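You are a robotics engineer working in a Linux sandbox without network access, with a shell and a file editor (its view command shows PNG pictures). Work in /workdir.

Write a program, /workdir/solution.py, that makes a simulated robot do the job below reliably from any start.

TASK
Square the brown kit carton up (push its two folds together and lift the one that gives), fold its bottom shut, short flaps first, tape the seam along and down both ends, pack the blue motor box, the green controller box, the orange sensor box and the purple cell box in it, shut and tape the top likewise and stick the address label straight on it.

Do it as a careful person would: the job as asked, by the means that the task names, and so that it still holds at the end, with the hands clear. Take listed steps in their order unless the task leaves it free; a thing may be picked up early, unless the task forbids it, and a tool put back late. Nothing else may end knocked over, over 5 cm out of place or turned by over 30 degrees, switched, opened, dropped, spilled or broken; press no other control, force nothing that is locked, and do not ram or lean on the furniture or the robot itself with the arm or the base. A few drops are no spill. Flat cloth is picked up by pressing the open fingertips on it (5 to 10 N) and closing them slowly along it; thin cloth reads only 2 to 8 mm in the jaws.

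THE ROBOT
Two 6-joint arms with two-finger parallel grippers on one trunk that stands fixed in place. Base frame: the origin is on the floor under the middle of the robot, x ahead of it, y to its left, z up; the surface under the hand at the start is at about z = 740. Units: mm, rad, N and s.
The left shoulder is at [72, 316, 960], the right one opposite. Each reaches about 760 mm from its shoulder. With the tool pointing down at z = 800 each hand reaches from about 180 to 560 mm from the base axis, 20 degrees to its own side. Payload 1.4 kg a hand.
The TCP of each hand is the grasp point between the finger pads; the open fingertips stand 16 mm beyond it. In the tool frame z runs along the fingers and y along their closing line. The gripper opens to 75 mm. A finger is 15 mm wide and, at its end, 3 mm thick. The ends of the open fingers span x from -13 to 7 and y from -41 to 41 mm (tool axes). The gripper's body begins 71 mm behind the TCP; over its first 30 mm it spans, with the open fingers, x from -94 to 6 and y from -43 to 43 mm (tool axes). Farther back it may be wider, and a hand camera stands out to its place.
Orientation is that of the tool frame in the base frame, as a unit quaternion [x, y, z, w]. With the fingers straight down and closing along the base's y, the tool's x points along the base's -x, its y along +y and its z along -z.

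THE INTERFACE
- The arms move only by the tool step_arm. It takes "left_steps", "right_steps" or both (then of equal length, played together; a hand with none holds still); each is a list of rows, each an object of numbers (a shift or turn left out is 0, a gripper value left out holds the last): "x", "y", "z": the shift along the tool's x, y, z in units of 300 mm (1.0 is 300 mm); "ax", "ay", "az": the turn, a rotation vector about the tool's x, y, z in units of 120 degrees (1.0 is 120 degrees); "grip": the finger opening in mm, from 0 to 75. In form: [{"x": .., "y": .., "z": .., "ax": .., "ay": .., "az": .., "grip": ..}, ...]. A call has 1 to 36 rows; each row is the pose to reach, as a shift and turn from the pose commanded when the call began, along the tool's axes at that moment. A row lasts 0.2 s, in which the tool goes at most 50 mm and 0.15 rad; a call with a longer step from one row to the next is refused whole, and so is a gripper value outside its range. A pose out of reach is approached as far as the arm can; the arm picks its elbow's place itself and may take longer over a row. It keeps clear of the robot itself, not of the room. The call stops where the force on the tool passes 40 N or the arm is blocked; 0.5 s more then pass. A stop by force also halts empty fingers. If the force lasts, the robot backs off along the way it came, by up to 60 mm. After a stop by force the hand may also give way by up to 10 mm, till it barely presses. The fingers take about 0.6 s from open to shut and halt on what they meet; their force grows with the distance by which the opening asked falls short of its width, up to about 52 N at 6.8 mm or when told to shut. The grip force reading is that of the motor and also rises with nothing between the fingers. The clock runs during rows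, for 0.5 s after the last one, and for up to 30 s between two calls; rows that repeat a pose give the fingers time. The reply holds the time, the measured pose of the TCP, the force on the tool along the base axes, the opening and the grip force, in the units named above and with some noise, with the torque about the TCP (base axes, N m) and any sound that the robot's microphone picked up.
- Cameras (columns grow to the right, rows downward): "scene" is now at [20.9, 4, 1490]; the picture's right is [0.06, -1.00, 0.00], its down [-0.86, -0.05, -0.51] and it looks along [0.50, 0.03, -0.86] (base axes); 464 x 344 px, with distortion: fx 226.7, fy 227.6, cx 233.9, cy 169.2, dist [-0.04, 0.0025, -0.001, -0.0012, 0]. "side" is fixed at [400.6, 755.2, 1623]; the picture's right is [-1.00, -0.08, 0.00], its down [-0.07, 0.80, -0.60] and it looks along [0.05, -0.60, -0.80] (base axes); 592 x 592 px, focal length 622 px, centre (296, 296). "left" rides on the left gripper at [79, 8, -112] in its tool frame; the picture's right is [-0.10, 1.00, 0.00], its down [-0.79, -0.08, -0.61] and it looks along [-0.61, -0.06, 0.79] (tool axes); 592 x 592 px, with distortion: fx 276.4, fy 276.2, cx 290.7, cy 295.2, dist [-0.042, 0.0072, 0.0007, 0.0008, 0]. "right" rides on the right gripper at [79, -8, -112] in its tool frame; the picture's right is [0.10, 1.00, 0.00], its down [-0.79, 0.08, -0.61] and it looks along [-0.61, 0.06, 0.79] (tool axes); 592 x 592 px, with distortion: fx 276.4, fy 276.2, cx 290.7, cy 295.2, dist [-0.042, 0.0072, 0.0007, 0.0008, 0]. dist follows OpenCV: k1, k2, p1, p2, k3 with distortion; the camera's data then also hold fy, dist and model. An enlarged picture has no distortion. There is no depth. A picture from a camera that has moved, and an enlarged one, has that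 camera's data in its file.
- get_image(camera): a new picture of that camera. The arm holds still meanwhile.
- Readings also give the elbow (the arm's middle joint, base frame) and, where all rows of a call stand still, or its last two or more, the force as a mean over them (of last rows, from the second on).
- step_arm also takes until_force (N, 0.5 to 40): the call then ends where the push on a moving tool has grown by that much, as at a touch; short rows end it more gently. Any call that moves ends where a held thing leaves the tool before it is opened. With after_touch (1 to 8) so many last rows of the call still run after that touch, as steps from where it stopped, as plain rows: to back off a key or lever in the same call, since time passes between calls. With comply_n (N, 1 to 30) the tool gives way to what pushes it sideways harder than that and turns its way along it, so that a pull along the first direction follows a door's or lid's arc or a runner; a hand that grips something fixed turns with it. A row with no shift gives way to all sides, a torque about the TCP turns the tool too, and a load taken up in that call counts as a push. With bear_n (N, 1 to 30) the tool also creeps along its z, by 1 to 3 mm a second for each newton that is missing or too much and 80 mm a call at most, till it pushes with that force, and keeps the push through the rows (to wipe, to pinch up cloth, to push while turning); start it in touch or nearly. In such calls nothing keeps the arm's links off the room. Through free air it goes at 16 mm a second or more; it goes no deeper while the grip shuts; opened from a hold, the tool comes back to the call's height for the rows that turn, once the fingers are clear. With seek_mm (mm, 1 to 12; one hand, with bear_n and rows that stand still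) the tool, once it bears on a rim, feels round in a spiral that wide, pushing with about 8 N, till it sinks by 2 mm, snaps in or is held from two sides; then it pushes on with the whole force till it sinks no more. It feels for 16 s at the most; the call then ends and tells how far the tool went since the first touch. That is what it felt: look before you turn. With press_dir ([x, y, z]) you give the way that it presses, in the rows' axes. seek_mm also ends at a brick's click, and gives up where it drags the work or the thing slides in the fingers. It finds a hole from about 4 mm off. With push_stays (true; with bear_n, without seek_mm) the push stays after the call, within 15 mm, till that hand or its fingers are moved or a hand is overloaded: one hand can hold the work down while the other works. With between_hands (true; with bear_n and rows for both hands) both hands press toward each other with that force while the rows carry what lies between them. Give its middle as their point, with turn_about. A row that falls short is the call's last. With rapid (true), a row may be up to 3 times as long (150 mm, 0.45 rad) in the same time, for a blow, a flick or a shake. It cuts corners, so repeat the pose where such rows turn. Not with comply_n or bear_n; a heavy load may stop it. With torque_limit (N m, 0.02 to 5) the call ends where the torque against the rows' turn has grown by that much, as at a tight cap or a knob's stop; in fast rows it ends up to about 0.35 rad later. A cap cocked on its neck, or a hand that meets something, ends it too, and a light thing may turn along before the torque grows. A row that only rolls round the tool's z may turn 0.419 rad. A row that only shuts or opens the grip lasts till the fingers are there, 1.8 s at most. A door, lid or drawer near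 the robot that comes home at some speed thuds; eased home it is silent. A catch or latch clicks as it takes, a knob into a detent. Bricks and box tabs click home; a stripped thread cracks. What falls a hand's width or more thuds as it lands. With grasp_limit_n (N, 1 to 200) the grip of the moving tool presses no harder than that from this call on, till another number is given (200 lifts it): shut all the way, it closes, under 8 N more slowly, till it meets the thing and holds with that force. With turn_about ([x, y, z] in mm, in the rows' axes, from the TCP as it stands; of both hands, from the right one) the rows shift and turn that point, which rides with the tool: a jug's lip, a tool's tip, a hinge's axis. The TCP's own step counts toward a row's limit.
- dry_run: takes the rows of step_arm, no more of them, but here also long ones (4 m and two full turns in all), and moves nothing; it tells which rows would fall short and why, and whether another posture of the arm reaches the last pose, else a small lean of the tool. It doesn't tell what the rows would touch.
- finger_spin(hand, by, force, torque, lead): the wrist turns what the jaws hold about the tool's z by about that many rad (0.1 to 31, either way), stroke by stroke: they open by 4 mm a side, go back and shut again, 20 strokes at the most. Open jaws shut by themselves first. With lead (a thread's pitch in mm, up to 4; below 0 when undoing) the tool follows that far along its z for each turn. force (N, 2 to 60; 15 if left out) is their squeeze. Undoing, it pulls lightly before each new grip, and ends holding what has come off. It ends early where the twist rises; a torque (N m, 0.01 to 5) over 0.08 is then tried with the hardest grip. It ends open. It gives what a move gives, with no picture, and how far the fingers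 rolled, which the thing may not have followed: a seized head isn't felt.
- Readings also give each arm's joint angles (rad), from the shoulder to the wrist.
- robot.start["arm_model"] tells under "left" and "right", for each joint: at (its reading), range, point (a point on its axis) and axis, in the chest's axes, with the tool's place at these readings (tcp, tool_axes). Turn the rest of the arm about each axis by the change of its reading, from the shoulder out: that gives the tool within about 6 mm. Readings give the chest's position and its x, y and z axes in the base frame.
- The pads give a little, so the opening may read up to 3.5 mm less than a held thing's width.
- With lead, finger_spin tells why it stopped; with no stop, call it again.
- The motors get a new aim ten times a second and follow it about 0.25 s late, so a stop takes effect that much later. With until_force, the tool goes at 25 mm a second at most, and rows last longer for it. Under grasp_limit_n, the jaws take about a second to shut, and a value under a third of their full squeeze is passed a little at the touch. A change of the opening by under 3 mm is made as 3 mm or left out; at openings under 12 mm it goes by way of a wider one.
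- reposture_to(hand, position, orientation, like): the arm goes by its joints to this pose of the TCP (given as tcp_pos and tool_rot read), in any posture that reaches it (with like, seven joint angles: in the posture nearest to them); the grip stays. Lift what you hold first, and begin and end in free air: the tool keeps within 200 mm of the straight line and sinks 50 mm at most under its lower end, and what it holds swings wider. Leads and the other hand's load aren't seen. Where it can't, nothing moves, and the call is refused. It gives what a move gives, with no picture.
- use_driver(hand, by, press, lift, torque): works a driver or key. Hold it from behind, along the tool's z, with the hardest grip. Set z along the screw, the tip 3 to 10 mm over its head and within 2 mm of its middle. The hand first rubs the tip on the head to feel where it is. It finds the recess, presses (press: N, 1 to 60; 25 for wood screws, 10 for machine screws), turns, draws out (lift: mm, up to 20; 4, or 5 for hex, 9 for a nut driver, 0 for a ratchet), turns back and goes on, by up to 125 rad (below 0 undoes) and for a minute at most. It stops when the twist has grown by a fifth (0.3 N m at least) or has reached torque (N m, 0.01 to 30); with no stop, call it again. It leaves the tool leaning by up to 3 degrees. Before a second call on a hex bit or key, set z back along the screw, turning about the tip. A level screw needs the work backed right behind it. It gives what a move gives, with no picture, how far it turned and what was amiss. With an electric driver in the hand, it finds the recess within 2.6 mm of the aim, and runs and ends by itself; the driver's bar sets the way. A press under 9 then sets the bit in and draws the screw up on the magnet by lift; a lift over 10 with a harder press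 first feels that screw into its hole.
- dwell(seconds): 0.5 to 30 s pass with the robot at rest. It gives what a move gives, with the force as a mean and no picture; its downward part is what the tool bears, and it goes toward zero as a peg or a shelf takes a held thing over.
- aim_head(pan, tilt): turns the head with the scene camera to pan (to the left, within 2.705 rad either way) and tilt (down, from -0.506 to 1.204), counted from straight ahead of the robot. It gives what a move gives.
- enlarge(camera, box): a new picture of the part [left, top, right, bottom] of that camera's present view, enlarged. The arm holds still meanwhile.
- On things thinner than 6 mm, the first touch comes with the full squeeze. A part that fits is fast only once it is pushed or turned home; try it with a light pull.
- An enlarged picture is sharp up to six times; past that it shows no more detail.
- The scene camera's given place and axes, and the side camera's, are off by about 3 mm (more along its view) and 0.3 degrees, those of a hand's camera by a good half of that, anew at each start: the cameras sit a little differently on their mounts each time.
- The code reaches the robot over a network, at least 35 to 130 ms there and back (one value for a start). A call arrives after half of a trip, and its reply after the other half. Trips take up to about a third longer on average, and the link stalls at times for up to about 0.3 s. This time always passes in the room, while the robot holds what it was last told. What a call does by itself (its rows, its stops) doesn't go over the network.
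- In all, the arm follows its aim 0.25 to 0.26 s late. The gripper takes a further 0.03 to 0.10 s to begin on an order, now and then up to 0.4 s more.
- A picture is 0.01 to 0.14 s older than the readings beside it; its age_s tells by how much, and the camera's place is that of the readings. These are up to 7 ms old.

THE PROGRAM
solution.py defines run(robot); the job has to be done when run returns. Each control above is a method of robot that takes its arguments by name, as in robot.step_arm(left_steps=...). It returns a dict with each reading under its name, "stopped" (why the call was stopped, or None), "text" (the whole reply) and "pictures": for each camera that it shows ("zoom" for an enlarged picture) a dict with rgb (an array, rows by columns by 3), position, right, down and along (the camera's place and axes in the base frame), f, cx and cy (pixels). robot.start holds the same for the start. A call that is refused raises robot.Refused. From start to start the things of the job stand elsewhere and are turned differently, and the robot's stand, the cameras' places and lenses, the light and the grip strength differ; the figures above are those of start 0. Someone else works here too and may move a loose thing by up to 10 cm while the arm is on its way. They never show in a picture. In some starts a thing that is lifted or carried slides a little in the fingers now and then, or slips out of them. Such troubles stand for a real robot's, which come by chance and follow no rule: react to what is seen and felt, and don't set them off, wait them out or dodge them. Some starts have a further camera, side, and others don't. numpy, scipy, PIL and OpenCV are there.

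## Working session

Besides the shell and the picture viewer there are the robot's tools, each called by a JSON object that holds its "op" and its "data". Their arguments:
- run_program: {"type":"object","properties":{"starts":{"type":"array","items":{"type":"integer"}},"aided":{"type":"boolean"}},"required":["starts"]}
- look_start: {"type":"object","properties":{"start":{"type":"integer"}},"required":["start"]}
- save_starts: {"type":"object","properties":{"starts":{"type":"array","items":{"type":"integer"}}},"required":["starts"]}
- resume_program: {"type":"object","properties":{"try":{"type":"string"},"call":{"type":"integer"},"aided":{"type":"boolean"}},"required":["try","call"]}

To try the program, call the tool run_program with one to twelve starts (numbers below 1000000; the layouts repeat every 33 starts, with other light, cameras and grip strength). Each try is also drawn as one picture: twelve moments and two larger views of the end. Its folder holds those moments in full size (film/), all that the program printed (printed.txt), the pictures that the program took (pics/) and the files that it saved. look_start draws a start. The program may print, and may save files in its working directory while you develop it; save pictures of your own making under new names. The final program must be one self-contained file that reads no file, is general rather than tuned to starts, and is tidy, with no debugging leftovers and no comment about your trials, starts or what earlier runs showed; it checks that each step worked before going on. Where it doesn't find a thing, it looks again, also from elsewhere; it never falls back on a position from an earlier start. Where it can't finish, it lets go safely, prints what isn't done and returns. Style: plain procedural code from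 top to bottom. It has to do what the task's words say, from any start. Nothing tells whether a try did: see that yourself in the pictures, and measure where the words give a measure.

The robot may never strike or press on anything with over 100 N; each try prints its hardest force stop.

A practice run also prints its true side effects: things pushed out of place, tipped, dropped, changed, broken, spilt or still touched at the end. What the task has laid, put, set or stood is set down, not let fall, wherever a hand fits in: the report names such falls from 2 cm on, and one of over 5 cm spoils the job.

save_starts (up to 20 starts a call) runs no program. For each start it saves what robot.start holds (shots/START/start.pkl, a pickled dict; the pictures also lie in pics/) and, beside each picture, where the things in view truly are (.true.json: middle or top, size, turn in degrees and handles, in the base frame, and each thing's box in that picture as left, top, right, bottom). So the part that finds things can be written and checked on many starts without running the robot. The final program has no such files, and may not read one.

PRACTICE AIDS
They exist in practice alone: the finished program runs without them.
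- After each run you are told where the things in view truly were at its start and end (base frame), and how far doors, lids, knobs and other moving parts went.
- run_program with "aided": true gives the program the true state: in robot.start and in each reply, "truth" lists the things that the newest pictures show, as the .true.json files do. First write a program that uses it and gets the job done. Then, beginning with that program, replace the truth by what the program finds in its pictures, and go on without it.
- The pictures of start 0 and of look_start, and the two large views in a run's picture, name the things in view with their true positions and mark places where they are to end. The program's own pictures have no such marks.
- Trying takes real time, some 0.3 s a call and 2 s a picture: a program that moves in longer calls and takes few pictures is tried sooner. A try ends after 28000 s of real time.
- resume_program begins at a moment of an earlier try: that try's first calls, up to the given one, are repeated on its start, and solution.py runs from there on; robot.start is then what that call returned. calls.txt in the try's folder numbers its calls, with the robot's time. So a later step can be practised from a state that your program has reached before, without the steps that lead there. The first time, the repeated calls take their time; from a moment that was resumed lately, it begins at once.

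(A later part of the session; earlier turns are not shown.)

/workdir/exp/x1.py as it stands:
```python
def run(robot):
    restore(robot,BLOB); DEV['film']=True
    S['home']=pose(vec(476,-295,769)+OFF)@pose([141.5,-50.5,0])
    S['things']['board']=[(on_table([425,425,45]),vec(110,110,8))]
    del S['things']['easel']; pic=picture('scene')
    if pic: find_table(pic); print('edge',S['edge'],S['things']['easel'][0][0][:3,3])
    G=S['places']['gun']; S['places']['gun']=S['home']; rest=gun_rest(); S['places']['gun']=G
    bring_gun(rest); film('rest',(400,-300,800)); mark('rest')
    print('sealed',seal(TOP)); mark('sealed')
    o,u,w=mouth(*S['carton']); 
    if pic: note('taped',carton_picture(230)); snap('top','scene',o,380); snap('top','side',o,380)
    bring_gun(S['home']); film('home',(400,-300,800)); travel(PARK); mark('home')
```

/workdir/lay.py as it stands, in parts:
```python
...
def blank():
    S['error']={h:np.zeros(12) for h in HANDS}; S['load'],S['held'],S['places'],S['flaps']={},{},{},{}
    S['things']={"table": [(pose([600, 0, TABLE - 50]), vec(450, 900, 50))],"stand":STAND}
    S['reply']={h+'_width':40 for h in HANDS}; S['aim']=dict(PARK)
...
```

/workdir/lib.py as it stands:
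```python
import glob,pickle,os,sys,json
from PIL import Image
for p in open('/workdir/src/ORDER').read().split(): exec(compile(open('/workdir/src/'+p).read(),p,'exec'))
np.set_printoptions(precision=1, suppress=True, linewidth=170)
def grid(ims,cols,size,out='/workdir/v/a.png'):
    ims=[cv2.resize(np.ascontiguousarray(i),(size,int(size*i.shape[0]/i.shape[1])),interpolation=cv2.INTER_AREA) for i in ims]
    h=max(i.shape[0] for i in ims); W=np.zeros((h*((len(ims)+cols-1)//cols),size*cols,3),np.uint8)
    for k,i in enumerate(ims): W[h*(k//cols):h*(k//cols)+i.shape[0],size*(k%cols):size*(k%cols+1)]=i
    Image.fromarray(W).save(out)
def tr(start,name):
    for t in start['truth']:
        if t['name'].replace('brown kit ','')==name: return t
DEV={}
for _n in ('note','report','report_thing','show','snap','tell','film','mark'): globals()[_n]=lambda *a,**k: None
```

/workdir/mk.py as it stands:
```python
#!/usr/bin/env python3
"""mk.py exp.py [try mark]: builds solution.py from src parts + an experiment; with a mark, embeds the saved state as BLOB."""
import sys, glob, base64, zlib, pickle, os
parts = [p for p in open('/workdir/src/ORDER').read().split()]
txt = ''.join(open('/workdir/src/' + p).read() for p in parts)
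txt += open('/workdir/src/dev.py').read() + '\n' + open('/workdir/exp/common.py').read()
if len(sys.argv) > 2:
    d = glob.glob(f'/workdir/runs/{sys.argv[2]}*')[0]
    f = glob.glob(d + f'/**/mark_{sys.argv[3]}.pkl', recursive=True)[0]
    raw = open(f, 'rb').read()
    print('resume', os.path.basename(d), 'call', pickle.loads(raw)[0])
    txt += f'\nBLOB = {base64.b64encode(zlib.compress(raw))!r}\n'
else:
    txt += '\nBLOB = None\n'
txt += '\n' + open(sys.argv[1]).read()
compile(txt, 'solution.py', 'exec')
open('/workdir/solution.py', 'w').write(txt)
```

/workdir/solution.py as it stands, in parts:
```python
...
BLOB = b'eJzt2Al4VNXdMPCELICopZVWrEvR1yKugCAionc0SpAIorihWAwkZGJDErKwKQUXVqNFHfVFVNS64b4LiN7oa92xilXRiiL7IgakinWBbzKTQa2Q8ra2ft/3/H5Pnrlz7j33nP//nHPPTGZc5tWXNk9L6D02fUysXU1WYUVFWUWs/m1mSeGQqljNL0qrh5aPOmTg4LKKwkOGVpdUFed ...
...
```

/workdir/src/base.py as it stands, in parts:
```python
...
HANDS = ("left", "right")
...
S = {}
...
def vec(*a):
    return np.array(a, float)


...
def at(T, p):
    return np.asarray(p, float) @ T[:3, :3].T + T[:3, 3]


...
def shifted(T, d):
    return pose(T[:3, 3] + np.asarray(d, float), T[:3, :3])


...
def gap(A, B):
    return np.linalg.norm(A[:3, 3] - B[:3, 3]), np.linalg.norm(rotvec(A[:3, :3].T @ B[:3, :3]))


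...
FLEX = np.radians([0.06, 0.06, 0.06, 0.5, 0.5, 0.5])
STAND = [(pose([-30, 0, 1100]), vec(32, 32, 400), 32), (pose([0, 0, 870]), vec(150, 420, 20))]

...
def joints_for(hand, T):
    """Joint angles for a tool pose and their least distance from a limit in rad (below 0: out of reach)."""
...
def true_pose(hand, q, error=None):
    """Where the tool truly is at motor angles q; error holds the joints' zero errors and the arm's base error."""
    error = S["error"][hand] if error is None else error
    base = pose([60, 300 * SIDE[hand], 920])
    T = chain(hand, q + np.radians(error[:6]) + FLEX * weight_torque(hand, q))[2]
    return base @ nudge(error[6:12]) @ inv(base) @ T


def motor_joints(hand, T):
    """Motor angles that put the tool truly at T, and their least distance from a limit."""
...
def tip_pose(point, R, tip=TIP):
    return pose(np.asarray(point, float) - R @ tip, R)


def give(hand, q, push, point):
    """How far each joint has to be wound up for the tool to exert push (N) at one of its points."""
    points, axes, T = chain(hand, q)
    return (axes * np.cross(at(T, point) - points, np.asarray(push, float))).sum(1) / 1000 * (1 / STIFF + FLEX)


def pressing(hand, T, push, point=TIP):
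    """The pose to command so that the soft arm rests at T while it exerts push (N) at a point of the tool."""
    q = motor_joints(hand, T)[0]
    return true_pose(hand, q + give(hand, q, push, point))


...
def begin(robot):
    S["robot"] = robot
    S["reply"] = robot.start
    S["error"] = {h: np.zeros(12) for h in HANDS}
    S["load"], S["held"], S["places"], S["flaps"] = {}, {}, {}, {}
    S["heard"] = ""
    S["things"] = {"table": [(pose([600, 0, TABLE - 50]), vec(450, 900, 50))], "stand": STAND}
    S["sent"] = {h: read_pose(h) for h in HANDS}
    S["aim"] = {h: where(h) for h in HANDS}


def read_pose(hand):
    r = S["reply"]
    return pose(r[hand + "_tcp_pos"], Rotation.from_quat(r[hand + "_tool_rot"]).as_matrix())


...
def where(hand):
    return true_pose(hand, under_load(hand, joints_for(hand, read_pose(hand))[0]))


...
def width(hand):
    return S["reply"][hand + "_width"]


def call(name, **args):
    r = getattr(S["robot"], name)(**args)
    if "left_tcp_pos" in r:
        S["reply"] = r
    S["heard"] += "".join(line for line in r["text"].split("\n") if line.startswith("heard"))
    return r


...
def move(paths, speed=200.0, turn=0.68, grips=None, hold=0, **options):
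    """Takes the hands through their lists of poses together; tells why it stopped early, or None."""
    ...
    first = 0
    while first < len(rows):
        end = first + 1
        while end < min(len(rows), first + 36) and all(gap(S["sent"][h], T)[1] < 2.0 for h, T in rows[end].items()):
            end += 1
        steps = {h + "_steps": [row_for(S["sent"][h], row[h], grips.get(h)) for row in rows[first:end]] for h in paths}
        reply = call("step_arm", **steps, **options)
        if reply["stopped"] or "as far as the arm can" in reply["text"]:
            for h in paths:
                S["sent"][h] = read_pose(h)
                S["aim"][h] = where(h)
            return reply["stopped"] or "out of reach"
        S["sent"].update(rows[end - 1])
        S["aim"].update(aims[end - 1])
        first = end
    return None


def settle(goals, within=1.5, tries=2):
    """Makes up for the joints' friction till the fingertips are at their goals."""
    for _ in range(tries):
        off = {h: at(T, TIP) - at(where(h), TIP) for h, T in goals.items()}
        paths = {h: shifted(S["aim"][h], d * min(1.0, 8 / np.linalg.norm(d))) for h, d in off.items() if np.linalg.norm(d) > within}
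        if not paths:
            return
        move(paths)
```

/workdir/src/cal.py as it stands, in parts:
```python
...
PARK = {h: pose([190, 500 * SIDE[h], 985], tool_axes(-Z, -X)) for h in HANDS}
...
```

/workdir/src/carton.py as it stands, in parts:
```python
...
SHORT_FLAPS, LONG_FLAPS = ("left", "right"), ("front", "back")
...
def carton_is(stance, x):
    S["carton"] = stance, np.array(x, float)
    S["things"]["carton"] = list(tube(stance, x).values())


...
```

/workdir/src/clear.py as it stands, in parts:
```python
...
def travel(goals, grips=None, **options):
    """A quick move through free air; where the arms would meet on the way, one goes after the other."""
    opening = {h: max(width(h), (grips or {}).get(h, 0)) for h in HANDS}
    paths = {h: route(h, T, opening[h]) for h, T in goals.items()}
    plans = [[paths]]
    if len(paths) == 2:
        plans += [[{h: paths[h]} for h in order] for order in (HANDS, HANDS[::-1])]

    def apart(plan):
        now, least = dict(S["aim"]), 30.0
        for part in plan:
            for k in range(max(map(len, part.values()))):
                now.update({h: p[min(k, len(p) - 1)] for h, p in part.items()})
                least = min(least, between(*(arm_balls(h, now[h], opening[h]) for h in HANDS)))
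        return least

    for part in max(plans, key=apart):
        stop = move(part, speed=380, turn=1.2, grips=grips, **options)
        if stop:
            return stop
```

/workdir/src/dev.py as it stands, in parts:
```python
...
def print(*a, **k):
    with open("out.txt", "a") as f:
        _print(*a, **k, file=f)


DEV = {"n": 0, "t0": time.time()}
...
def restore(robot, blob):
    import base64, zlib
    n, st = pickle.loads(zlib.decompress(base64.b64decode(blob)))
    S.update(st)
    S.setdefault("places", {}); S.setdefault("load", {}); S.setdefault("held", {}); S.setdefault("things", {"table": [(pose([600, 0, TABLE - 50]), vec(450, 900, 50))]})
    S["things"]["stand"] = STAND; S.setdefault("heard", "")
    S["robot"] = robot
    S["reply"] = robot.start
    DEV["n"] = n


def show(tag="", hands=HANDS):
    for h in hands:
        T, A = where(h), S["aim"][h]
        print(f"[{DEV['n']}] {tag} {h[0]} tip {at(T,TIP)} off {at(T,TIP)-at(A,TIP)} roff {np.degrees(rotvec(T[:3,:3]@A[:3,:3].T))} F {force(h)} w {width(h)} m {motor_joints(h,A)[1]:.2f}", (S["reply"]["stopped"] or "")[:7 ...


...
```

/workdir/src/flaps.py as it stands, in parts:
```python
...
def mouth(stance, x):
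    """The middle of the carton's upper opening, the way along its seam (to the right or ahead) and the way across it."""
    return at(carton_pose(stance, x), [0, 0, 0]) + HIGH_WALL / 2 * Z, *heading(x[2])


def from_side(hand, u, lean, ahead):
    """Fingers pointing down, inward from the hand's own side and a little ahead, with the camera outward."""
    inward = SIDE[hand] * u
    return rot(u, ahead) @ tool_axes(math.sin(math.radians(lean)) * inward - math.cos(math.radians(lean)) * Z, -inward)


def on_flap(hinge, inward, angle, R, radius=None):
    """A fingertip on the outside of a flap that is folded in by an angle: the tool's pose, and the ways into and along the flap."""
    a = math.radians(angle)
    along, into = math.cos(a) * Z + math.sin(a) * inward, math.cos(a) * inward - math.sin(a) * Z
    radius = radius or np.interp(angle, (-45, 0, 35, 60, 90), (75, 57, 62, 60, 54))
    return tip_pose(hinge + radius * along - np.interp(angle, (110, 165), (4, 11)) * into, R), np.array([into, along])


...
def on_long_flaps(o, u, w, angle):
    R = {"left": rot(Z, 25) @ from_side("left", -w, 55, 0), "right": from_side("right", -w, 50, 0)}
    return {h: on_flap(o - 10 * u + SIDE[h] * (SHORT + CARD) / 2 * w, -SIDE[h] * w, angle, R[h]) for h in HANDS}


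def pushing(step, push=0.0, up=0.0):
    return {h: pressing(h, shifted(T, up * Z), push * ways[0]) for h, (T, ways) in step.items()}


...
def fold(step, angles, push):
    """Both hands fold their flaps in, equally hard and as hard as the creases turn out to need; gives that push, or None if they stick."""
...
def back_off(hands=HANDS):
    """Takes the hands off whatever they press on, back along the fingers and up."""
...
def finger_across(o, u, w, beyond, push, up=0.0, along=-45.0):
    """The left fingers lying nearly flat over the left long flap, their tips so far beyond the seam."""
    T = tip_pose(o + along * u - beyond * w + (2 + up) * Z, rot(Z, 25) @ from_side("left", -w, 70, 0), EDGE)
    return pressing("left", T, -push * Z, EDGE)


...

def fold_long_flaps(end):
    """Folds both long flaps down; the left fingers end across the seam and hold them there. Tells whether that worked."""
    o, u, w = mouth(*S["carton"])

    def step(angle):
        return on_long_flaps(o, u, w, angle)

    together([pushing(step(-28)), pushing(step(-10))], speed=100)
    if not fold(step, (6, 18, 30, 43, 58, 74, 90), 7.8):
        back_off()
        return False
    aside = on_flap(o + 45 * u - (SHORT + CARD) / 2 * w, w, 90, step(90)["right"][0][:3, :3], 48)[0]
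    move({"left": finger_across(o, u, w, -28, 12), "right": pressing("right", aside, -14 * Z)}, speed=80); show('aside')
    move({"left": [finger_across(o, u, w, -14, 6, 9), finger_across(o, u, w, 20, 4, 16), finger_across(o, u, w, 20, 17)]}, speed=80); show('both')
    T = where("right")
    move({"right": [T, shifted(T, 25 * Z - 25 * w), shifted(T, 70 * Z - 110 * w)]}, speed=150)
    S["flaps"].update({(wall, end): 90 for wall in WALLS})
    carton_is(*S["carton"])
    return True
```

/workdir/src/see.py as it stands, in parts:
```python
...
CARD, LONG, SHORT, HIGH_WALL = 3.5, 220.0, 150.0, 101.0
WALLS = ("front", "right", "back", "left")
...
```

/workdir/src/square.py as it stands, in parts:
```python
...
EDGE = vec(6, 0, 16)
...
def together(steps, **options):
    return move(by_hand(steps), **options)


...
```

View /workdir/v/a.png

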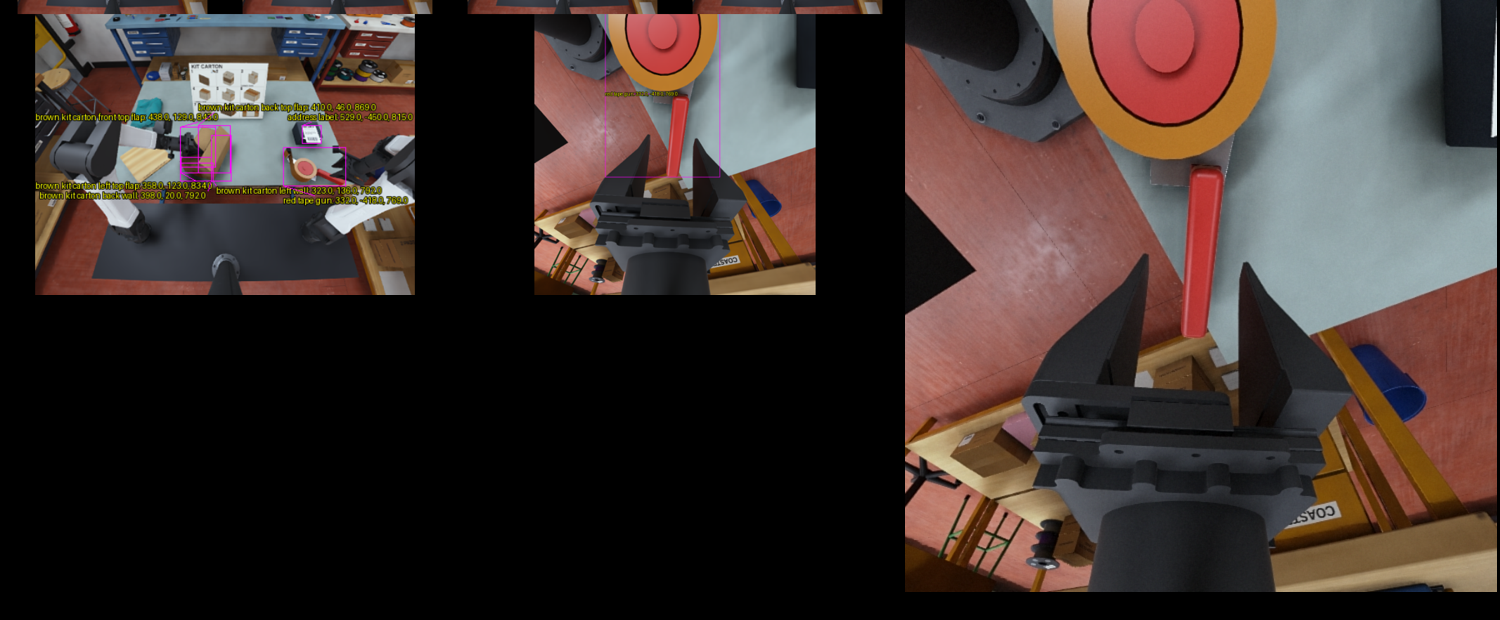

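```bash
cd /workdir && python3 - <<'E'
from lay import *
import json
for l in open('runs/080_start45/rec.jsonl'):
    r=json.loads(l)
    if 415<=r['n']<=430:
        print(r['n'],*[f"{h[0]} off {np.array(r[h]['T'])[:3,3]-np.array(r[h]['aim'])[:3,3]} at {np.array(r[h]['T'])[:3,3].round()} F {r[h]['F']}" for h in HANDS],(r['stop'] or '')[:20])
blank(); top=[]
for f in glob.glob('runs/0[3-8]*/rec.jsonl'):
    for l in open(f):
        r=json.loads(l)
        for h in HANDS:
            if h not in r or 'T' not in r[h]: continue
            T,A=np.array(r[h]['T']),np.array(r[h]['aim']); d,a=gap(T,A)
            if d>95: top.append((round(d),round(math.degrees(a)),h[0],f[5:8],r['n'],np.degrees(joints_for(h,A)[0]-joints_for(h,T)[0]).round().tolist()))
top.sort(reverse=True); seen=set()
for t in top:
    if (t[3],t[2]) not in seen: seen.add((t[3],t[2])); print(t)
E
grep -h -o "stopped=stopped in[^|]*" runs/0[3-8]*/log.txt | sed 's/row [0-9]*//' | sort | uniq -c | sort -rn | cut -c1-260 | head
```

```text
415 l off [25.1  2.8 21. ] at [427. 139. 885.] F [1.3, 3.7, 5.6] r off [27.6 22.9 51.1] at [411.  67. 898.] F [0.1, 0.6, 7.0] 
416 l off [20.8 -7.4 24.9] at [423. 134. 867.] F [1.0, 1.2, 6.5] r off [37.7 36.3 58.3] at [413.  70. 876.] F [-1.3, 0.4, 6.5] 
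417 l off [ 18.4 -15.2  33.8] at [428. 134. 860.] F [-0.4, -0.6, 9.8] r off [41.2 42.  65.3] at [413.  68. 866.] F [0.9, 0.7, 8.9] 
418 l off [0. 0. 0.] at [392. 145. 864.] F [0.2, 0.2, 1.3] r off [0. 0. 0.] at [462.  51. 870.] F [-1.3, -0.3, 1.6] stopped in row 4 (ri
419 l off [ 60.2 -20.6  66.1] at [394. 119. 857.] F [0.6, 2.7, 20.9] r off [-3.3 -2.7 -3.3] at [458.  49. 867.] F [0.7, -0.7, 1.2] 
420 l off [ 56.3 -24.2  65.4] at [390. 115. 856.] F [-0.2, 2.0, 20.9] r off [-2.8 -5.3 -6.2] at [413. -58. 930.] F [1.8, 1.2, 0.5] 
422 l off [ 56.3 -24.2  65.5] at [390. 115. 856.] F [0.4, 0.7, 20.4] r off [-13.9 -10.8  27.6] at [ 309. -481.  853.] F [-1.5, 1.6, 1.6] 
424 l off [ 56.2 -24.2  65.5] at [390. 115. 856.] F [-0.1, 1.1, 20.0] r off [-16.  -15.4  28.5] at [ 306. -485.  793.] F [0.6, 0.9, 1.5] 
425 l off [ 56.2 -24.2  65.5] at [390. 115. 856.] F [-0.2, 0.7, 20.6] r off [-17.5 -17.3  27.4] at [ 308. -484.  786.] F [-3.1, 1.4, 1.2] 
426 l off [ 56.2 -24.2  65.5] at [390. 115. 856.] F [0.6, 0.1, 20.5] r off [-18.2 -18.1  27.3] at [ 311. -480.  780.] F [0.2, -1.9, 1.4] 
427 l off [ 56.2 -24.2  65.5] at [390. 115. 856.] F [0.6, 1.6, 19.7] r off [-18.3 -18.   27.3] at [ 311. -480.  780.] F [-0.2, 0.4, 0.9] 
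428 l off [ 56.2 -24.2  65.5] at [390. 115. 856.] F [1.0, 1.4, 19.8] r off [-14.1  -9.4  22.1] at [ 307. -479.  847.] F [0.0, 1.2, -2.0] 
429 l off [ 56.2 -24.2  65.5] at [390. 115. 856.] F [0.8, 0.7, 19.5] r off [-14.1  -9.1  22.1] at [ 307. -479.  847.] F [-0.3, 0.7, -1.9] 
(161, 31, 'l', '052', 137, [2.0, 5.0, 7.0, 18.0, -1.0, -0.0])
(156, 37, 'l', '072', 182, [-0.0, 7.0, 6.0, 21.0, 12.0, 0.0])
(145, 27, 'l', '054', 158, [0.0, 7.0, 5.0, 14.0, 2.0, 2.0])
(141, 29, 'r', '038', 35, [10.0, 1.0, 2.0, 10.0, -25.0, 6.0])
(127, 28, 'l', '069', 170, [1.0, 5.0, 5.0, 17.0, 3.0, 1.0])
(121, 25, 'l', '068', 177, [-1.0, 5.0, 5.0, 15.0, -3.0, 1.0])
(119, 23, 'r', '069', 168, [-3.0, 6.0, 5.0, 7.0, 14.0, 0.0])
(116, 28, 'l', '059', 166, [2.0, 2.0, 5.0, 19.0, -2.0, 2.0])
(115, 26, 'l', '071', 193, [-0.0, 6.0, 5.0, 13.0, 10.0, -0.0])
(113, 25, 'l', '070', 168, [-0.0, 6.0, 5.0, 13.0, 10.0, -0.0])
(111, 27, 'l', '058', 170, [2.0, 4.0, 5.0, 16.0, -1.0, 3.0])
(110, 24, 'l', '057', 168, [1.0, 5.0, 5.0, 12.0, 5.0, 2.0])
(108, 21, 'r', '070', 167, [-0.0, 6.0, 4.0, 11.0, 5.0, -1.0])
(105, 17, 'r', '052', 137, [-2.0, 8.0, 5.0, 1.0, 7.0, 2.0])
(102, 22, 'l', '077', 318, [3.0, 3.0, 4.0, 13.0, -6.0, 0.0])
(102, 21, 'l', '050', 126, [3.0, 1.0, 4.0, 13.0, -6.0, 3.0])
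(98, 21, 'l', '060', 174, [0.0, 5.0, 5.0, 8.0, 7.0, 1.0])
(97, 20, 'r', '077', 309, [2.0, -0.0, -4.0, -15.0, -5.0, -0.0])
(96, 20, 'r', '063', 191, [0.0, 4.0, 3.0, 12.0, -1.0, -1.0])
(96, 18, 'r', '061', 155, [-0.0, 5.0, 4.0, 9.0, 4.0, -2.0])
(96, 16, 'r', '067', 220, [-0.0, 4.0, 5.0, 11.0, 5.0, 5.0])
      4 stopped=stopped in  (left hand): the arm was blocked; the commanded pose is now the measured one 
      3 stopped=stopped in  (right hand): the arm was blocked (hand on something outside); the commanded pose is now the measured one 
      2 stopped=stopped in  (left hand): the force on the tool passed its limit at 40 N (the readings are from after the stop); the commanded pose is now the measured one 
      1 stopped=stopped in  (right hand): the force on the tool passed its limit at 44 N (the readings are from after the stop); the commanded pose is now the measured one 
      1 stopped=stopped in  (left hand): the arm was blocked (hand on something outside); the commanded pose is now the measured one 
```

```bash
cd /workdir && python3 - <<'E'
s=open('src/base.py').read()
s=s.replace('''    S["heard"] = ""
''','''    S["heard"], S["stopped"] = "", set()
''')
s=s.replace('''            for h in paths:
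                S["sent"][h] = read_pose(h)
''','''            S["stopped"] = set(HANDS)
            for h in paths:
                S["sent"][h] = read_pose(h)
''')
s=s.replace('''def settle(goals''','''def start_afresh(hand):
    """After a stop the commanded pose is known only roughly; an absolute move on the spot makes it known again."""
    r, T = S["reply"], read_pose(hand)
    try:
        call("reposture_to", hand=hand, position=r[hand + "_tcp_pos"], orientation=r[hand + "_tool_rot"], like=r[hand + "_joint angles"])
    except S["robot"].Refused:
        return
    S["sent"][hand] = T
    S["aim"][hand] = where(hand)
    S["stopped"].discard(hand)


def settle(goals''')
open('src/base.py','w').write(s)
s=open('src/clear.py').read()
s=s.replace('''    opening = {h: max(width(h)''','''    for h in S["stopped"] & set(goals):
        start_afresh(h)
    opening = {h: max(width(h)''')
open('src/clear.py','w').write(s)
s=open('src/dev.py').read()
s=s.replace('S.setdefault("heard", "")','S.setdefault("heard", ""); S.setdefault("stopped", set())')
open('src/dev.py','w').write(s)
E
cat > exp/x2.py <<'E'
def run(robot):
    restore(robot,BLOB); print(list(S['reply'].keys()))
    T=tip_pose(vec(430,190,742),from_side('left',-Y,55,0))
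    def again():
        back_off(['left']); travel({'left':shifted(T,150*Z+60*X)},grips={'left':0}); show('fresh',['left']); print(S['stopped'])
        travel({'left':shifted(T,20*Z)}); move({'left':T},speed=80); show('touch',['left'])
    travel({'left':shifted(T,120*Z),'right':PARK['right']},grips={'left':0}); again()
    for speed in (50,110):
        P=[pressing('left',T,-f*Z) for f in np.linspace(0,30,31)[1:]]
        print('per N',gap(P[0],P[1])[0]); print(speed,move({'left':P if speed==50 else P[2::3]},speed=speed if speed==50 else 160)); show('one call',['left']); again()
    for f in range(4,33,4):
        stop=move({'left':pressing('left',T,-f*Z)},speed=100); show(str(f),['left'])
        if stop: break
    again()
    for f in (12,18):
        move({'left':pressing('left',T,-8*Z)},speed=100); print(f,move({'left':pressing('left',shifted(T,55*X),-f*Z)},speed=80)); show('aside',['left']); again()
E
./mk.py exp/x2.py 015 cal
```

```text
resume 015_start45 call 21
```

{"op": "resume_program", "data": {"try": "015_start45", "call": 21}}

```text
start 45: the program ran to its end; ended at 90 s after 48 calls; force stops 2, the hardest at 40 N; side effects: camp goods is still touched; picture: runs/081_start45/film.png
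truly, at the start (base frame, mm): brown kit carton middle [479.0, 34.0, 742.0], turned -90.0 degrees; blue motor box middle [431.0, 501.0, 762.0], turned -42.0 degrees; brown kit carton inside top [435.0, 34.0, 818.0], turned -90.0 degrees; green controller box middle [499.0, 429.0, 759.0], turned -49.0 degrees; orange sensor box middle [354.0, 425.0, 760.0], turned -51.0 degrees; purple cell box middle [424.0, 353.0, 759.0], turned -40.0 degrees; address label middle [529.0, -450.0, 815.0], turned -90.0 degrees; red tape gun middle [476.0, -295.0, 769.0], turned 0.0 degrees; label feeder middle [555.0, -450.0, 777.0], turned -90.0 degrees; brown kit carton right bottom flap middle [394.0, -151.0, 744.0], turned to -0.0 degrees (shut 90.0, open 0.0); order board middle [425.0, 425.0, 744.0], turned -45.0 degrees; brown kit carton back bottom flap middle [390.0, -116.0, 751.0], turned to 0.0 degrees (shut 90.0, open 0.0); brown kit carton right wall middle [479.0, -151.0, 744.0], turned to 2.0 degrees (shut 90.0, open 0.0); brown kit carton back wall middle [479.0, -116.0, 751.0], turned to 178.0 degrees (shut 90.0, open 0.0); brown kit carton back top flap middle [568.0, -116.0, 751.0], turned to 0.0 degrees (shut 90.0, open 0.0)
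truly, at the end (base frame, mm): brown kit carton middle [479.0, 34.0, 742.0], turned -90.0 degrees; blue motor box middle [431.0, 502.0, 762.0], turned -42.0 degrees; brown kit carton inside top [435.0, 34.0, 818.0], turned -90.0 degrees; green controller box middle [499.0, 429.0, 759.0], turned -49.0 degrees; orange sensor box middle [355.0, 426.0, 760.0], turned -51.0 degrees; purple cell box middle [415.0, 388.0, 759.0], turned -42.0 degrees; address label middle [529.0, -450.0, 815.0], turned -90.0 degrees; brown kit carton left bottom flap middle [394.0, 69.0, 748.0], turned to 0.0 degrees (shut 90.0, open 0.0); brown kit carton left wall middle [479.0, 69.0, 748.0], turned to 2.0 degrees (shut 90.0, open 0.0); brown kit carton front bottom flap middle [390.0, 34.0, 742.0], turned to 0.0 degrees (shut 90.0, open 0.0); brown kit carton left top flap middle [564.0, 69.0, 748.0], turned to 0.0 degrees (shut 90.0, open 0.0); brown kit carton front top flap middle [568.0, 34.0, 742.0], turned to 0.0 degrees (shut 90.0, open 0.0); order board middle [425.0, 426.0, 744.0], turned -45.0 degrees; brown kit carton back bottom flap middle [390.0, -116.0, 751.0], turned to 0.0 degrees (shut 90.0, open 0.0); brown kit carton back wall middle [479.0, -116.0, 751.0], turned to 178.0 degrees (shut 90.0, open 0.0); brown kit carton back top flap middle [568.0, -116.0, 751.0], turned to 0.0 degrees (shut 90.0, open 0.0)
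truly, parts that move: brown kit carton right bottom flap turns from 90 (shut) to 0 (open) degrees: -0 at the start, -0 to -0 on the way, -0 at the end; brown kit carton back bottom flap turns from 90 (shut) to 0 (open) degrees: 0 at the start, 0 to 0 on the way, 0 at the end; brown kit carton right wall turns from 90 (shut) to 0 (open) degrees: 2 at the start, 2 to 2 on the way, 2 at the end; brown kit carton back wall turns from 90 (shut) to 0 (open) degrees: 178 at the start, 178 to 178 on the way, 178 at the end; brown kit carton back top flap turns from 90 (shut) to 0 (open) degrees: 0 at the start, 0 to 0 on the way, 0 at the end; brown kit carton left bottom flap turns from 90 (shut) to 0 (open) degrees: 0 at the start, 0 to 0 on the way, 0 at the end; brown kit carton left wall turns from 90 (shut) to 0 (open) degrees: 2 at the start, 2 to 2 on the way, 2 at the end; brown kit carton left top flap turns from 90 (shut) to 0 (open) degrees: 0 at the start, 0 to 0 on the way, 0 at the end
```

```bash
cd /workdir && cat runs/081*/out.txt | cut -c1-230; grep -E 'reposture' runs/081*/log.txt | head -1 | cut -c1-200;  grep -o -E '^#[0-9]+|stopped=stopped[^|]*|\| t: [0-9.]+' runs/081*/log.txt | tr '\n' ' ' | cut -c1-1500
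```

```text
['stopped', 'text', 't', 'left_tcp_pos', 'left_tool_rot', 'left_wrist_force', 'left_torque', 'left_width', 'left_finger_force', 'left_joint angles', 'left_elbow', 'right_tcp_pos', 'right_tool_rot', 'right_wrist_force', 'right_torq
[26] fresh l tip [486.6 192.8 894.7] off [-3.4  2.8  2.7] roff [-0.2  0.1  0.3] F [ 1.7  1.2 -0.1] w 0.0 m 0.40 
set()
[28] touch l tip [443.  192.  773.1] off [13.   2.  31.1] roff [ 1.6 -2.   0.2] F [-3.9 -2.4 18.3] w 0.0 m 0.39 
per N 4.090133589219909
50 stopped in row 16 (left hand): the force on the tool passed its limit at 40 N (the readings are from after the stop); the commanded pose is now the measured one
[29] one call l tip [442.  210.3 748.2] off [0. 0. 0.] roff [0. 0. 0.] F [1.4 1.3 1.8] w 0.0 m 0.41 stopped in row 16 (left hand): the force on the tool passed its limit 
[33] fresh l tip [490.4 192.2 893.2] off [0.4 2.2 1.2] roff [ 0.5 -0.6 -0.2] F [-4.6 -0.6 -1.3] w 0.0 m 0.40 
{'right'}
[35] touch l tip [442.  192.7 770.8] off [12.   2.7 28.8] roff [ 2.4 -1.3  0.3] F [-3.1 -2.3 17.8] w 0.0 m 0.39 
per N 4.090133589219909
110 stopped in row 10 (left hand): the force on the tool passed its limit at 40 N (the readings are from after the stop); the commanded pose is now the measured one
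[36] one call l tip [435.7 200.2 748.2] off [0. 0. 0.] roff [0. 0. 0.] F [-0.4 -0.3  3.3] w 0.0 m 0.42 stopped in row 10 (left hand): the force on the tool passed its limit 
[40] fresh l tip [489.9 191.9 890.7] off [-0.1  1.9 -1.3] roff [ 0.3 -0.3  0.3] F [-5.9 -0.6 -1. ] w 0.0 m 0.40 
{'right'}
[42] touch l tip [432.8 190.6 755.5] off [ 2.8  0.6 13.5] roff [ 0.4 -0.9  0.1] F [-1.8 -0.2  9.3] w 0.0 m 0.39 
[43] 4 l tip [431.4 191.  748.9] off [10.3 -5.6 20.2] roff [-0.2 -2.  -0.3] F [-2.4 -1.9 12.5] w 0.0 m 0.39 
[44] 8 l tip [431.5 190.6 749. ] off [ 19.6 -12.9  32.9] roff [-3.  -3.8 -0.3] F [-0.9 -0.9 16.5] w 0.0 m 0.40 
[45] 12 l tip [432.2 190.9 748.4] off [ 29.8 -19.7  44.3] roff [-5.8 -5.5  0.1] F [ 0.2 -1.9 20.3] w 0.0 m 0.40 
[46] 16 l tip [432.5 190.5 749.2] off [ 40.  -27.4  56.3] roff [-8.6 -6.8  0.5] F [-0.7 -4.5 21.7] w 0.0 m 0.40 
[47] 20 l tip [431.3 190.2 748.9] off [ 49.1 -35.3  66.6] roff [-11.3  -8.4   0.7] F [ 0.  -3.7 25.5] w 0.0 m 0.40 
[48] 24 l tip [430. 190. 748.] off [ 58.4 -43.2  75.5] roff [-14.3  -9.9   1.4] F [-0.2 -3.3 28.3] w 0.0 m 0.40 
[49] 28 l tip [428.5 189.2 745.6] off [ 67.8 -52.   82.1] roff [-17.1 -11.5   1.9] F [ 2.9 -2.8 29.8] w 0.0 m 0.40 
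[50] 32 l tip [428.5 188.7 745.2] off [ 78.9 -60.6  90.1] roff [-19.9 -13.2   2.5] F [ 0.3 -2.8 35.4] w 0.0 m 0.40 
[53] fresh l tip [490.1 193.7 891.6] off [ 0.1  3.7 -0.4] roff [ 0.6 -0.4  0. ] F [-2.2 -0.8 -1. ] w 0.0 m 0.40 
{'right'}
[55] touch l tip [432.7 190.5 754.5] off [ 2.7  0.5 12.5] roff [ 0.7 -0.1  0.3] F [-3.2 -1.1  6.9] w 0.0 m 0.39 
12 None
[57] aside l tip [431.6 192.2 748.3] off [-21.7 -18.5  52. ] roff [-5.   7.6  1.6] F [-8.6  0.5 23.2] w 0.0 m 0.40 
[60] fresh l tip [489.7 190.  884.7] off [-0.3 -0.  -7.3] roff [0.4 0.7 0.1] F [ 5.2  1.2 -1.3] w 0.0 m 0.40 
{'right'}
[62] touch l tip [431.8 190.5 755.1] off [ 1.8  0.5 13.1] roff [ 0.4 -0.2  0.1] F [-4.7 -1.4  9.7] w 0.0 m 0.39 
18 None
[64] aside l tip [431.2 190.4 748.6] off [ -4.5 -31.4  72.5] roff [-9.1  4.7  2.2] F [-5.4 -3.  27.6] w 0.0 m 0.41 
[67] fresh l tip [487.6 192.  887.9] off [-2.4  2.  -4.1] roff [0.3 0.8 0.3] F [-4.3 -1.4 -0.9] w 0.0 m 0.40 
{'right'}
[69] touch l tip [431.4 191.6 755.2] off [ 1.4  1.6 13.2] roff [ 0.5 -0.1  0.4] F [-2.4 -1.3  9. ] w 0.0 m 0.39 
#32 reposture_to {'hand': 'left', 'position': [436.0, 242.8, 817.1], 'orientation': [0.691, 0.626, -0.236, 0.274], 'like': [-0.061, 0.565, 0.0, 1.833, 0.777, 0.831, -1.744]} real 102.8 stopped=None | 
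#22 | t: 26.9 #23 | t: 30.3 #24 | t: 31.1 #25 | t: 32.4 #26 | t: 33.5 #27 | t: 35.3 #28 | t: 36.3 #29 stopped=stopped in row 16 (left hand): the force on the tool passed its limit at 40 N (the readings are from after the stop); the commanded pose is now the measured one  | t: 40.0 #30 | t: 40.8 #31 | t: 42.3 #32 | t: 43.1 #33 | t: 44.5 #34 | t: 46.4 #35 | t: 47.4 #36 stopped=stopped in row 10 (left hand): the force on the tool passed its limit at 40 N (the readings are from after the stop); the commanded pose is now the measured one  | t: 50.2 #37 | t: 51.2 #38 | t: 52.6 #39 | t: 53.5 #40 | t: 55.0 #41 | t: 56.8 #42 | t: 57.9 #43 | t: 58.7 #44 | t: 59.6 #45 | t: 60.4 #46 | t: 61.2 #47 | t: 62.0 #48 | t: 62.8 #49 | t: 63.6 #50 | t: 64.5 #51 | t: 66.3 #52 | t: 67.5 #53 | t: 68.9 #54 | t: 70.8 #55 | t: 71.8 #56 | t: 72.8 #57 | t: 74.0 #58 | t: 75.3 #59 | t: 76.5 #60 | t: 77.6 #61 | t: 79.5 #62 | t: 80.5 #63 | t: 81.5 #64 | t: 82.9 #65 | t: 84.4 #66 | t: 85.6 #67 | t: 86.7 #68 | t: 88.6 #69 | t: 89.6 
```

```bash
cd /workdir && python3 - <<'E'
s=open('src/base.py').read()
s=s.replace('''    """The pose to command so that the soft arm rests at T while it exerts push (N) at a point of the tool."""
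    q = motor_joints(hand, T)[0]
    return true_pose(hand, q + give(hand, q, push, point))
''','''    """The pose to command so that the soft arm rests at T while it exerts push (N) at a point of the tool,
    or as much of it as the arm allows without taking itself for blocked."""
    q = motor_joints(hand, T)[0]
    wound = give(hand, q, push, point)
    aim = true_pose(hand, q + wound)
    far = np.linalg.norm(aim[:3, 3] - T[:3, 3])
    return aim if far < WIND_UP else true_pose(hand, q + wound * WIND_UP / far)
''').replace("STAND = [","WIND_UP = 128.0\nSTAND = [")
open('src/base.py','w').write(s)
s=open('src/flaps.py').read()
a=s.index('def fold_long_flaps')
s=s[:a]+'''def fold_long_flaps(end):
    """Folds both long flaps down; the left fingers end across the seam and hold them there. Tells whether that worked."""
    o, u, w = mouth(*S["carton"])

    def step(angle):
        return on_long_flaps(o, u, w, angle)

    together([pushing(step(-28)), pushing(step(-10))], speed=100)
    push = fold(step, (6, 18, 30), 7.8)
    if push:
        S["flaps"].update({(wall, end): 40 for wall in LONG_FLAPS})
        push = fold(step, (43, 58, 74, 90), push)
    aside = on_flap(o + 40 * u - (SHORT + CARD) / 2 * w, w, 90, step(90)["right"][0][:3, :3], 50)[0]
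    held = (push and not move({"left": finger_across(o, u, w, -28, push + 4), "right": pressing("right", aside, -(push + 4) * Z)}, speed=80)
            and not move({"left": [finger_across(o, u, w, -14, push - 1, 9), finger_across(o, u, w, 20, 4, 16), finger_across(o, u, w, 20, 2 * push + 4)]}, speed=80))
    tip = at(where("left"), EDGE) - o; show('both'); print('tip',tip@u,tip@w,tip[2])
    if not held or tip @ w > -7 or tip[2] > 12:
        back_off()
        return False
    T = where("right")
    move({"right": [T, shifted(T, 25 * Z - 25 * w), shifted(T, 70 * Z - 110 * w)]}, speed=150)
    S["flaps"].update({(wall, end): 90 for wall in WALLS})
    carton_is(*S["carton"])
    return True
'''
open('src/flaps.py','w').write(s)
s=open('exp/x1.py').read()
a=s.index("    S['home']"); b=s.index("    print('sealed'")
open('exp/x3.py','w').write(s[:a]+s[b:].replace('if pic: ','if DEV.get("truth"): '))
E
./mk.py exp/x3.py 080 rest && ./dry.py | cut -c1-200 | grep -v '^\['
```

```text
resume 080_start45 call 396
bring [ 407.1   90.4 -104.1   86.6] [430.  100.  -22.   86.6] 14.532306320568525
slide [ 407.1   90.4 -104.1   86.6] [430.  100.  -22.   86.6] left [-1, -1, 40] 25.0
tip -76.19096750426588 -11.891323330014579 -40.06435104614411
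sealed True
dry ok, t 111
```

{"op": "resume_program", "data": {"try": "080_start45", "call": 396, "aided": true}}

```text
start 45: the program ran to its end; ended at 612 s after 43 calls; force stops 0; side effects: none; picture: runs/082_start45/film.png
truly, at the start (base frame, mm): brown kit carton middle [479.0, 34.0, 742.0], turned -90.0 degrees; blue motor box middle [431.0, 501.0, 762.0], turned -42.0 degrees; brown kit carton inside top [435.0, 34.0, 818.0], turned -90.0 degrees; green controller box middle [499.0, 429.0, 759.0], turned -49.0 degrees; orange sensor box middle [354.0, 425.0, 760.0], turned -51.0 degrees; purple cell box middle [424.0, 353.0, 759.0], turned -40.0 degrees; address label middle [529.0, -450.0, 815.0], turned -90.0 degrees; red tape gun middle [476.0, -295.0, 769.0], turned 0.0 degrees; label feeder middle [555.0, -450.0, 777.0], turned -90.0 degrees; brown kit carton right bottom flap middle [394.0, -151.0, 744.0], turned to -0.0 degrees (shut 90.0, open 0.0); order board middle [425.0, 425.0, 744.0], turned -45.0 degrees; brown kit carton back bottom flap middle [390.0, -116.0, 751.0], turned to 0.0 degrees (shut 90.0, open 0.0); brown kit carton right wall middle [479.0, -151.0, 744.0], turned to 2.0 degrees (shut 90.0, open 0.0); brown kit carton back wall middle [479.0, -116.0, 751.0], turned to 178.0 degrees (shut 90.0, open 0.0); brown kit carton back top flap middle [568.0, -116.0, 751.0], turned to 0.0 degrees (shut 90.0, open 0.0)
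truly, at the end (base frame, mm): brown kit carton middle [457.0, 164.0, 792.0], turned -24.0 degrees; blue motor box middle [422.0, 147.0, 760.0], turned 63.0 degrees; green controller box middle [399.0, 96.0, 758.0], turned 64.0 degrees; orange sensor box middle [493.0, 120.0, 759.0], turned 68.0 degrees; address label middle [529.0, -450.0, 815.0], turned -90.0 degrees; order board middle [425.0, 425.0, 744.0], turned -45.0 degrees; label feeder middle [555.0, -450.0, 777.0], turned -90.0 degrees; brown kit carton left wall middle [326.0, 138.0, 792.0], turned to 87.5 degrees (shut 90.0, open 0.0); red tape gun middle [478.0, -295.0, 769.0], turned 0.0 degrees; brown kit carton left top flap middle [361.0, 124.0, 835.0], turned to 95.8 degrees (shut 90.0, open 0.0)
truly, parts that move: brown kit carton right bottom flap turns from 90 (shut) to 0 (open) degrees: -0 at the start, -0 to 89.9 on the way, 89.9 at the end; brown kit carton back bottom flap turns from 90 (shut) to 0 (open) degrees: 0 at the start, 0 to 90.2 on the way, 90.2 at the end; brown kit carton right wall turns from 90 (shut) to 0 (open) degrees: 2 at the start, 2 to 87.5 on the way, 87.5 at the end; brown kit carton back wall turns from 90 (shut) to 0 (open) degrees: 178 at the start, 92.5 to 178 on the way, 92.5 at the end; brown kit carton back top flap turns from 90 (shut) to 0 (open) degrees: 0 at the start, -0.3 to 90.4 on the way, 47.5 at the end; brown kit carton left wall turns from 90 (shut) to 0 (open) degrees: 87.5 at the start, 87.5 to 87.5 on the way, 87.5 at the end; brown kit carton left top flap turns from 90 (shut) to 0 (open) degrees: 95.9 at the start, 95.8 to 95.9 on the way, 95.8 at the end; brown kit carton right top flap turns from 90 (shut) to 0 (open) degrees: 92.3 at the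 start, 92.2 to 92.3 on the way, 92.2 at the end
```

```bash
cd /workdir && cat runs/082*/out.txt | cut -c1-200 | tail -18; grep -E "^#41[89] " runs/082*/log.txt | cut -c1-200
```

```text
[413] 30 6.6 {'l': ([-4.0, -5.0], 0.1), 'r': ([-1.0, -14.0], -0.1)} carton ([457.0, 164.0, 792.0], -24.0, 90) bbf=90.2 btf=28.4 bw=92.5 ftf=31.0 lbf=89.9 ltf=95.8 lw=87.5 rtf=92.2 rw=87.5
[414] 43 6.5 {'l': ([-1.0, -4.0], 0.5), 'r': ([3.0, -14.0], 0.5)} carton ([457.0, 164.0, 792.0], -24.0, 90) bbf=90.2 btf=39.1 bw=92.5 ftf=43.5 lbf=89.9 ltf=95.8 lw=87.5 rtf=92.2 rw=87.5
[415] 58 7.1 {'l': ([-1.0, -5.0], 0.1), 'r': ([5.0, -15.0], -0.2)} carton ([457.0, 164.0, 792.0], -24.0, 90) bbf=90.2 btf=56.2 bw=92.5 ftf=61.3 lbf=89.9 ltf=95.8 lw=87.5 rtf=92.2 rw=87.5
[416] 74 7.0 {'l': ([-1.0, -4.0], -0.4), 'r': ([10.0, -14.0], -1.0)} carton ([457.0, 164.0, 792.0], -24.0, 90) bbf=90.2 btf=72.1 bw=92.5 ftf=81.3 lbf=89.9 ltf=95.8 lw=87.5 rtf=92.2 rw=87.5
[417] 74 7.0 {'l': ([-5.0, -2.0], -0.9), 'r': ([6.0, -12.0], -1.9)} carton ([457.0, 164.0, 792.0], -24.0, 90) bbf=90.2 btf=76.2 bw=92.5 ftf=85.5 lbf=89.9 ltf=95.8 lw=87.5 rtf=92.2 rw=87.5
[418] 90 6.0 {'l': ([6.0, 3.0], -1.3), 'r': ([11.0, -7.0], -2.0)} carton ([457.0, 164.0, 792.0], -24.0, 90) bbf=90.2 btf=90.4 bw=92.5 ftf=90.4 lbf=89.9 ltf=95.8 lw=87.5 rtf=92.2 rw=87.5
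[419] both l tip [394.2 127.4 862. ] off [0. 0. 0.] roff [0. 0. 0.] F [-0.6 -0.1  2.2] w 0.0 m 0.26 stopped in row 4 (right hand): the arm was blocked (hand on something 
[419] both r tip [463.2  67.8 863.7] off [0. 0. 0.] roff [0. 0. 0.] F [-0.8 -0.2  2.1] w 69.7 m 0.92 stopped in row 4 (right hand): the arm was blocked (hand on something 
tip -47.17743359924556 18.649710271447887 10.703162076904732
sealed False
== mark sealed call 421 t 590.1
[427] SEEN gun [ 335.6 -415.3   60. ] ([332.0, -418.0, 769.0], 60.0, 0)
[429] at gun r tip [ 323.8 -468.5  750.4] off [2.6 1.9 2.8] roff [ 0.1 -0.6  0.2] F [ 0.3 -0.2  1.1] w 49.9 m 0.34 
[430] gripped r tip [ 323.  -468.6  749.5] off [1.8 1.9 1.9] roff [ 0.1 -0.4  0.2] F [1.5 0.1 1. ] w 21.9 m 0.34 
[433] laid r tip [ 427.7 -308.4  748.5] off [ 1.6 -1.4  3.1] roff [-0.2 -0.5  0.4] F [ 0.3  0.5 -2.5] w 21.9 m 0.95 
[436] SEEN gun [ 481.2 -292.8    0. ] ([478.0, -295.0, 769.0], 0.0, 0)
[437] home carton ([457.0, 164.0, 792.0], -24.0, 90) bbf=90.2 btf=47.5 bw=92.5 ftf=47.9 lbf=89.9 ltf=95.8 lw=87.5 rtf=92.2 rw=87.5
== mark home call 439 t 612.1
#418 step_arm {'left_steps': 1, 'right_steps': 1} real 125.0 stopped=None | t: 586.1 | left_tcp_pos: [432.3, 128.5, 858.3] | left_tool_rot: [0.642, 0.619, -0.286, 0.351] | left_wrist_force: [-0.8, -1.
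#419 step_arm {'left_steps': 4, 'right_steps': 4} real 131.8 stopped=stopped in row 4 (right hand): the arm was blocked (hand on something outside); the commanded pose is now the measured one | t: 588
```

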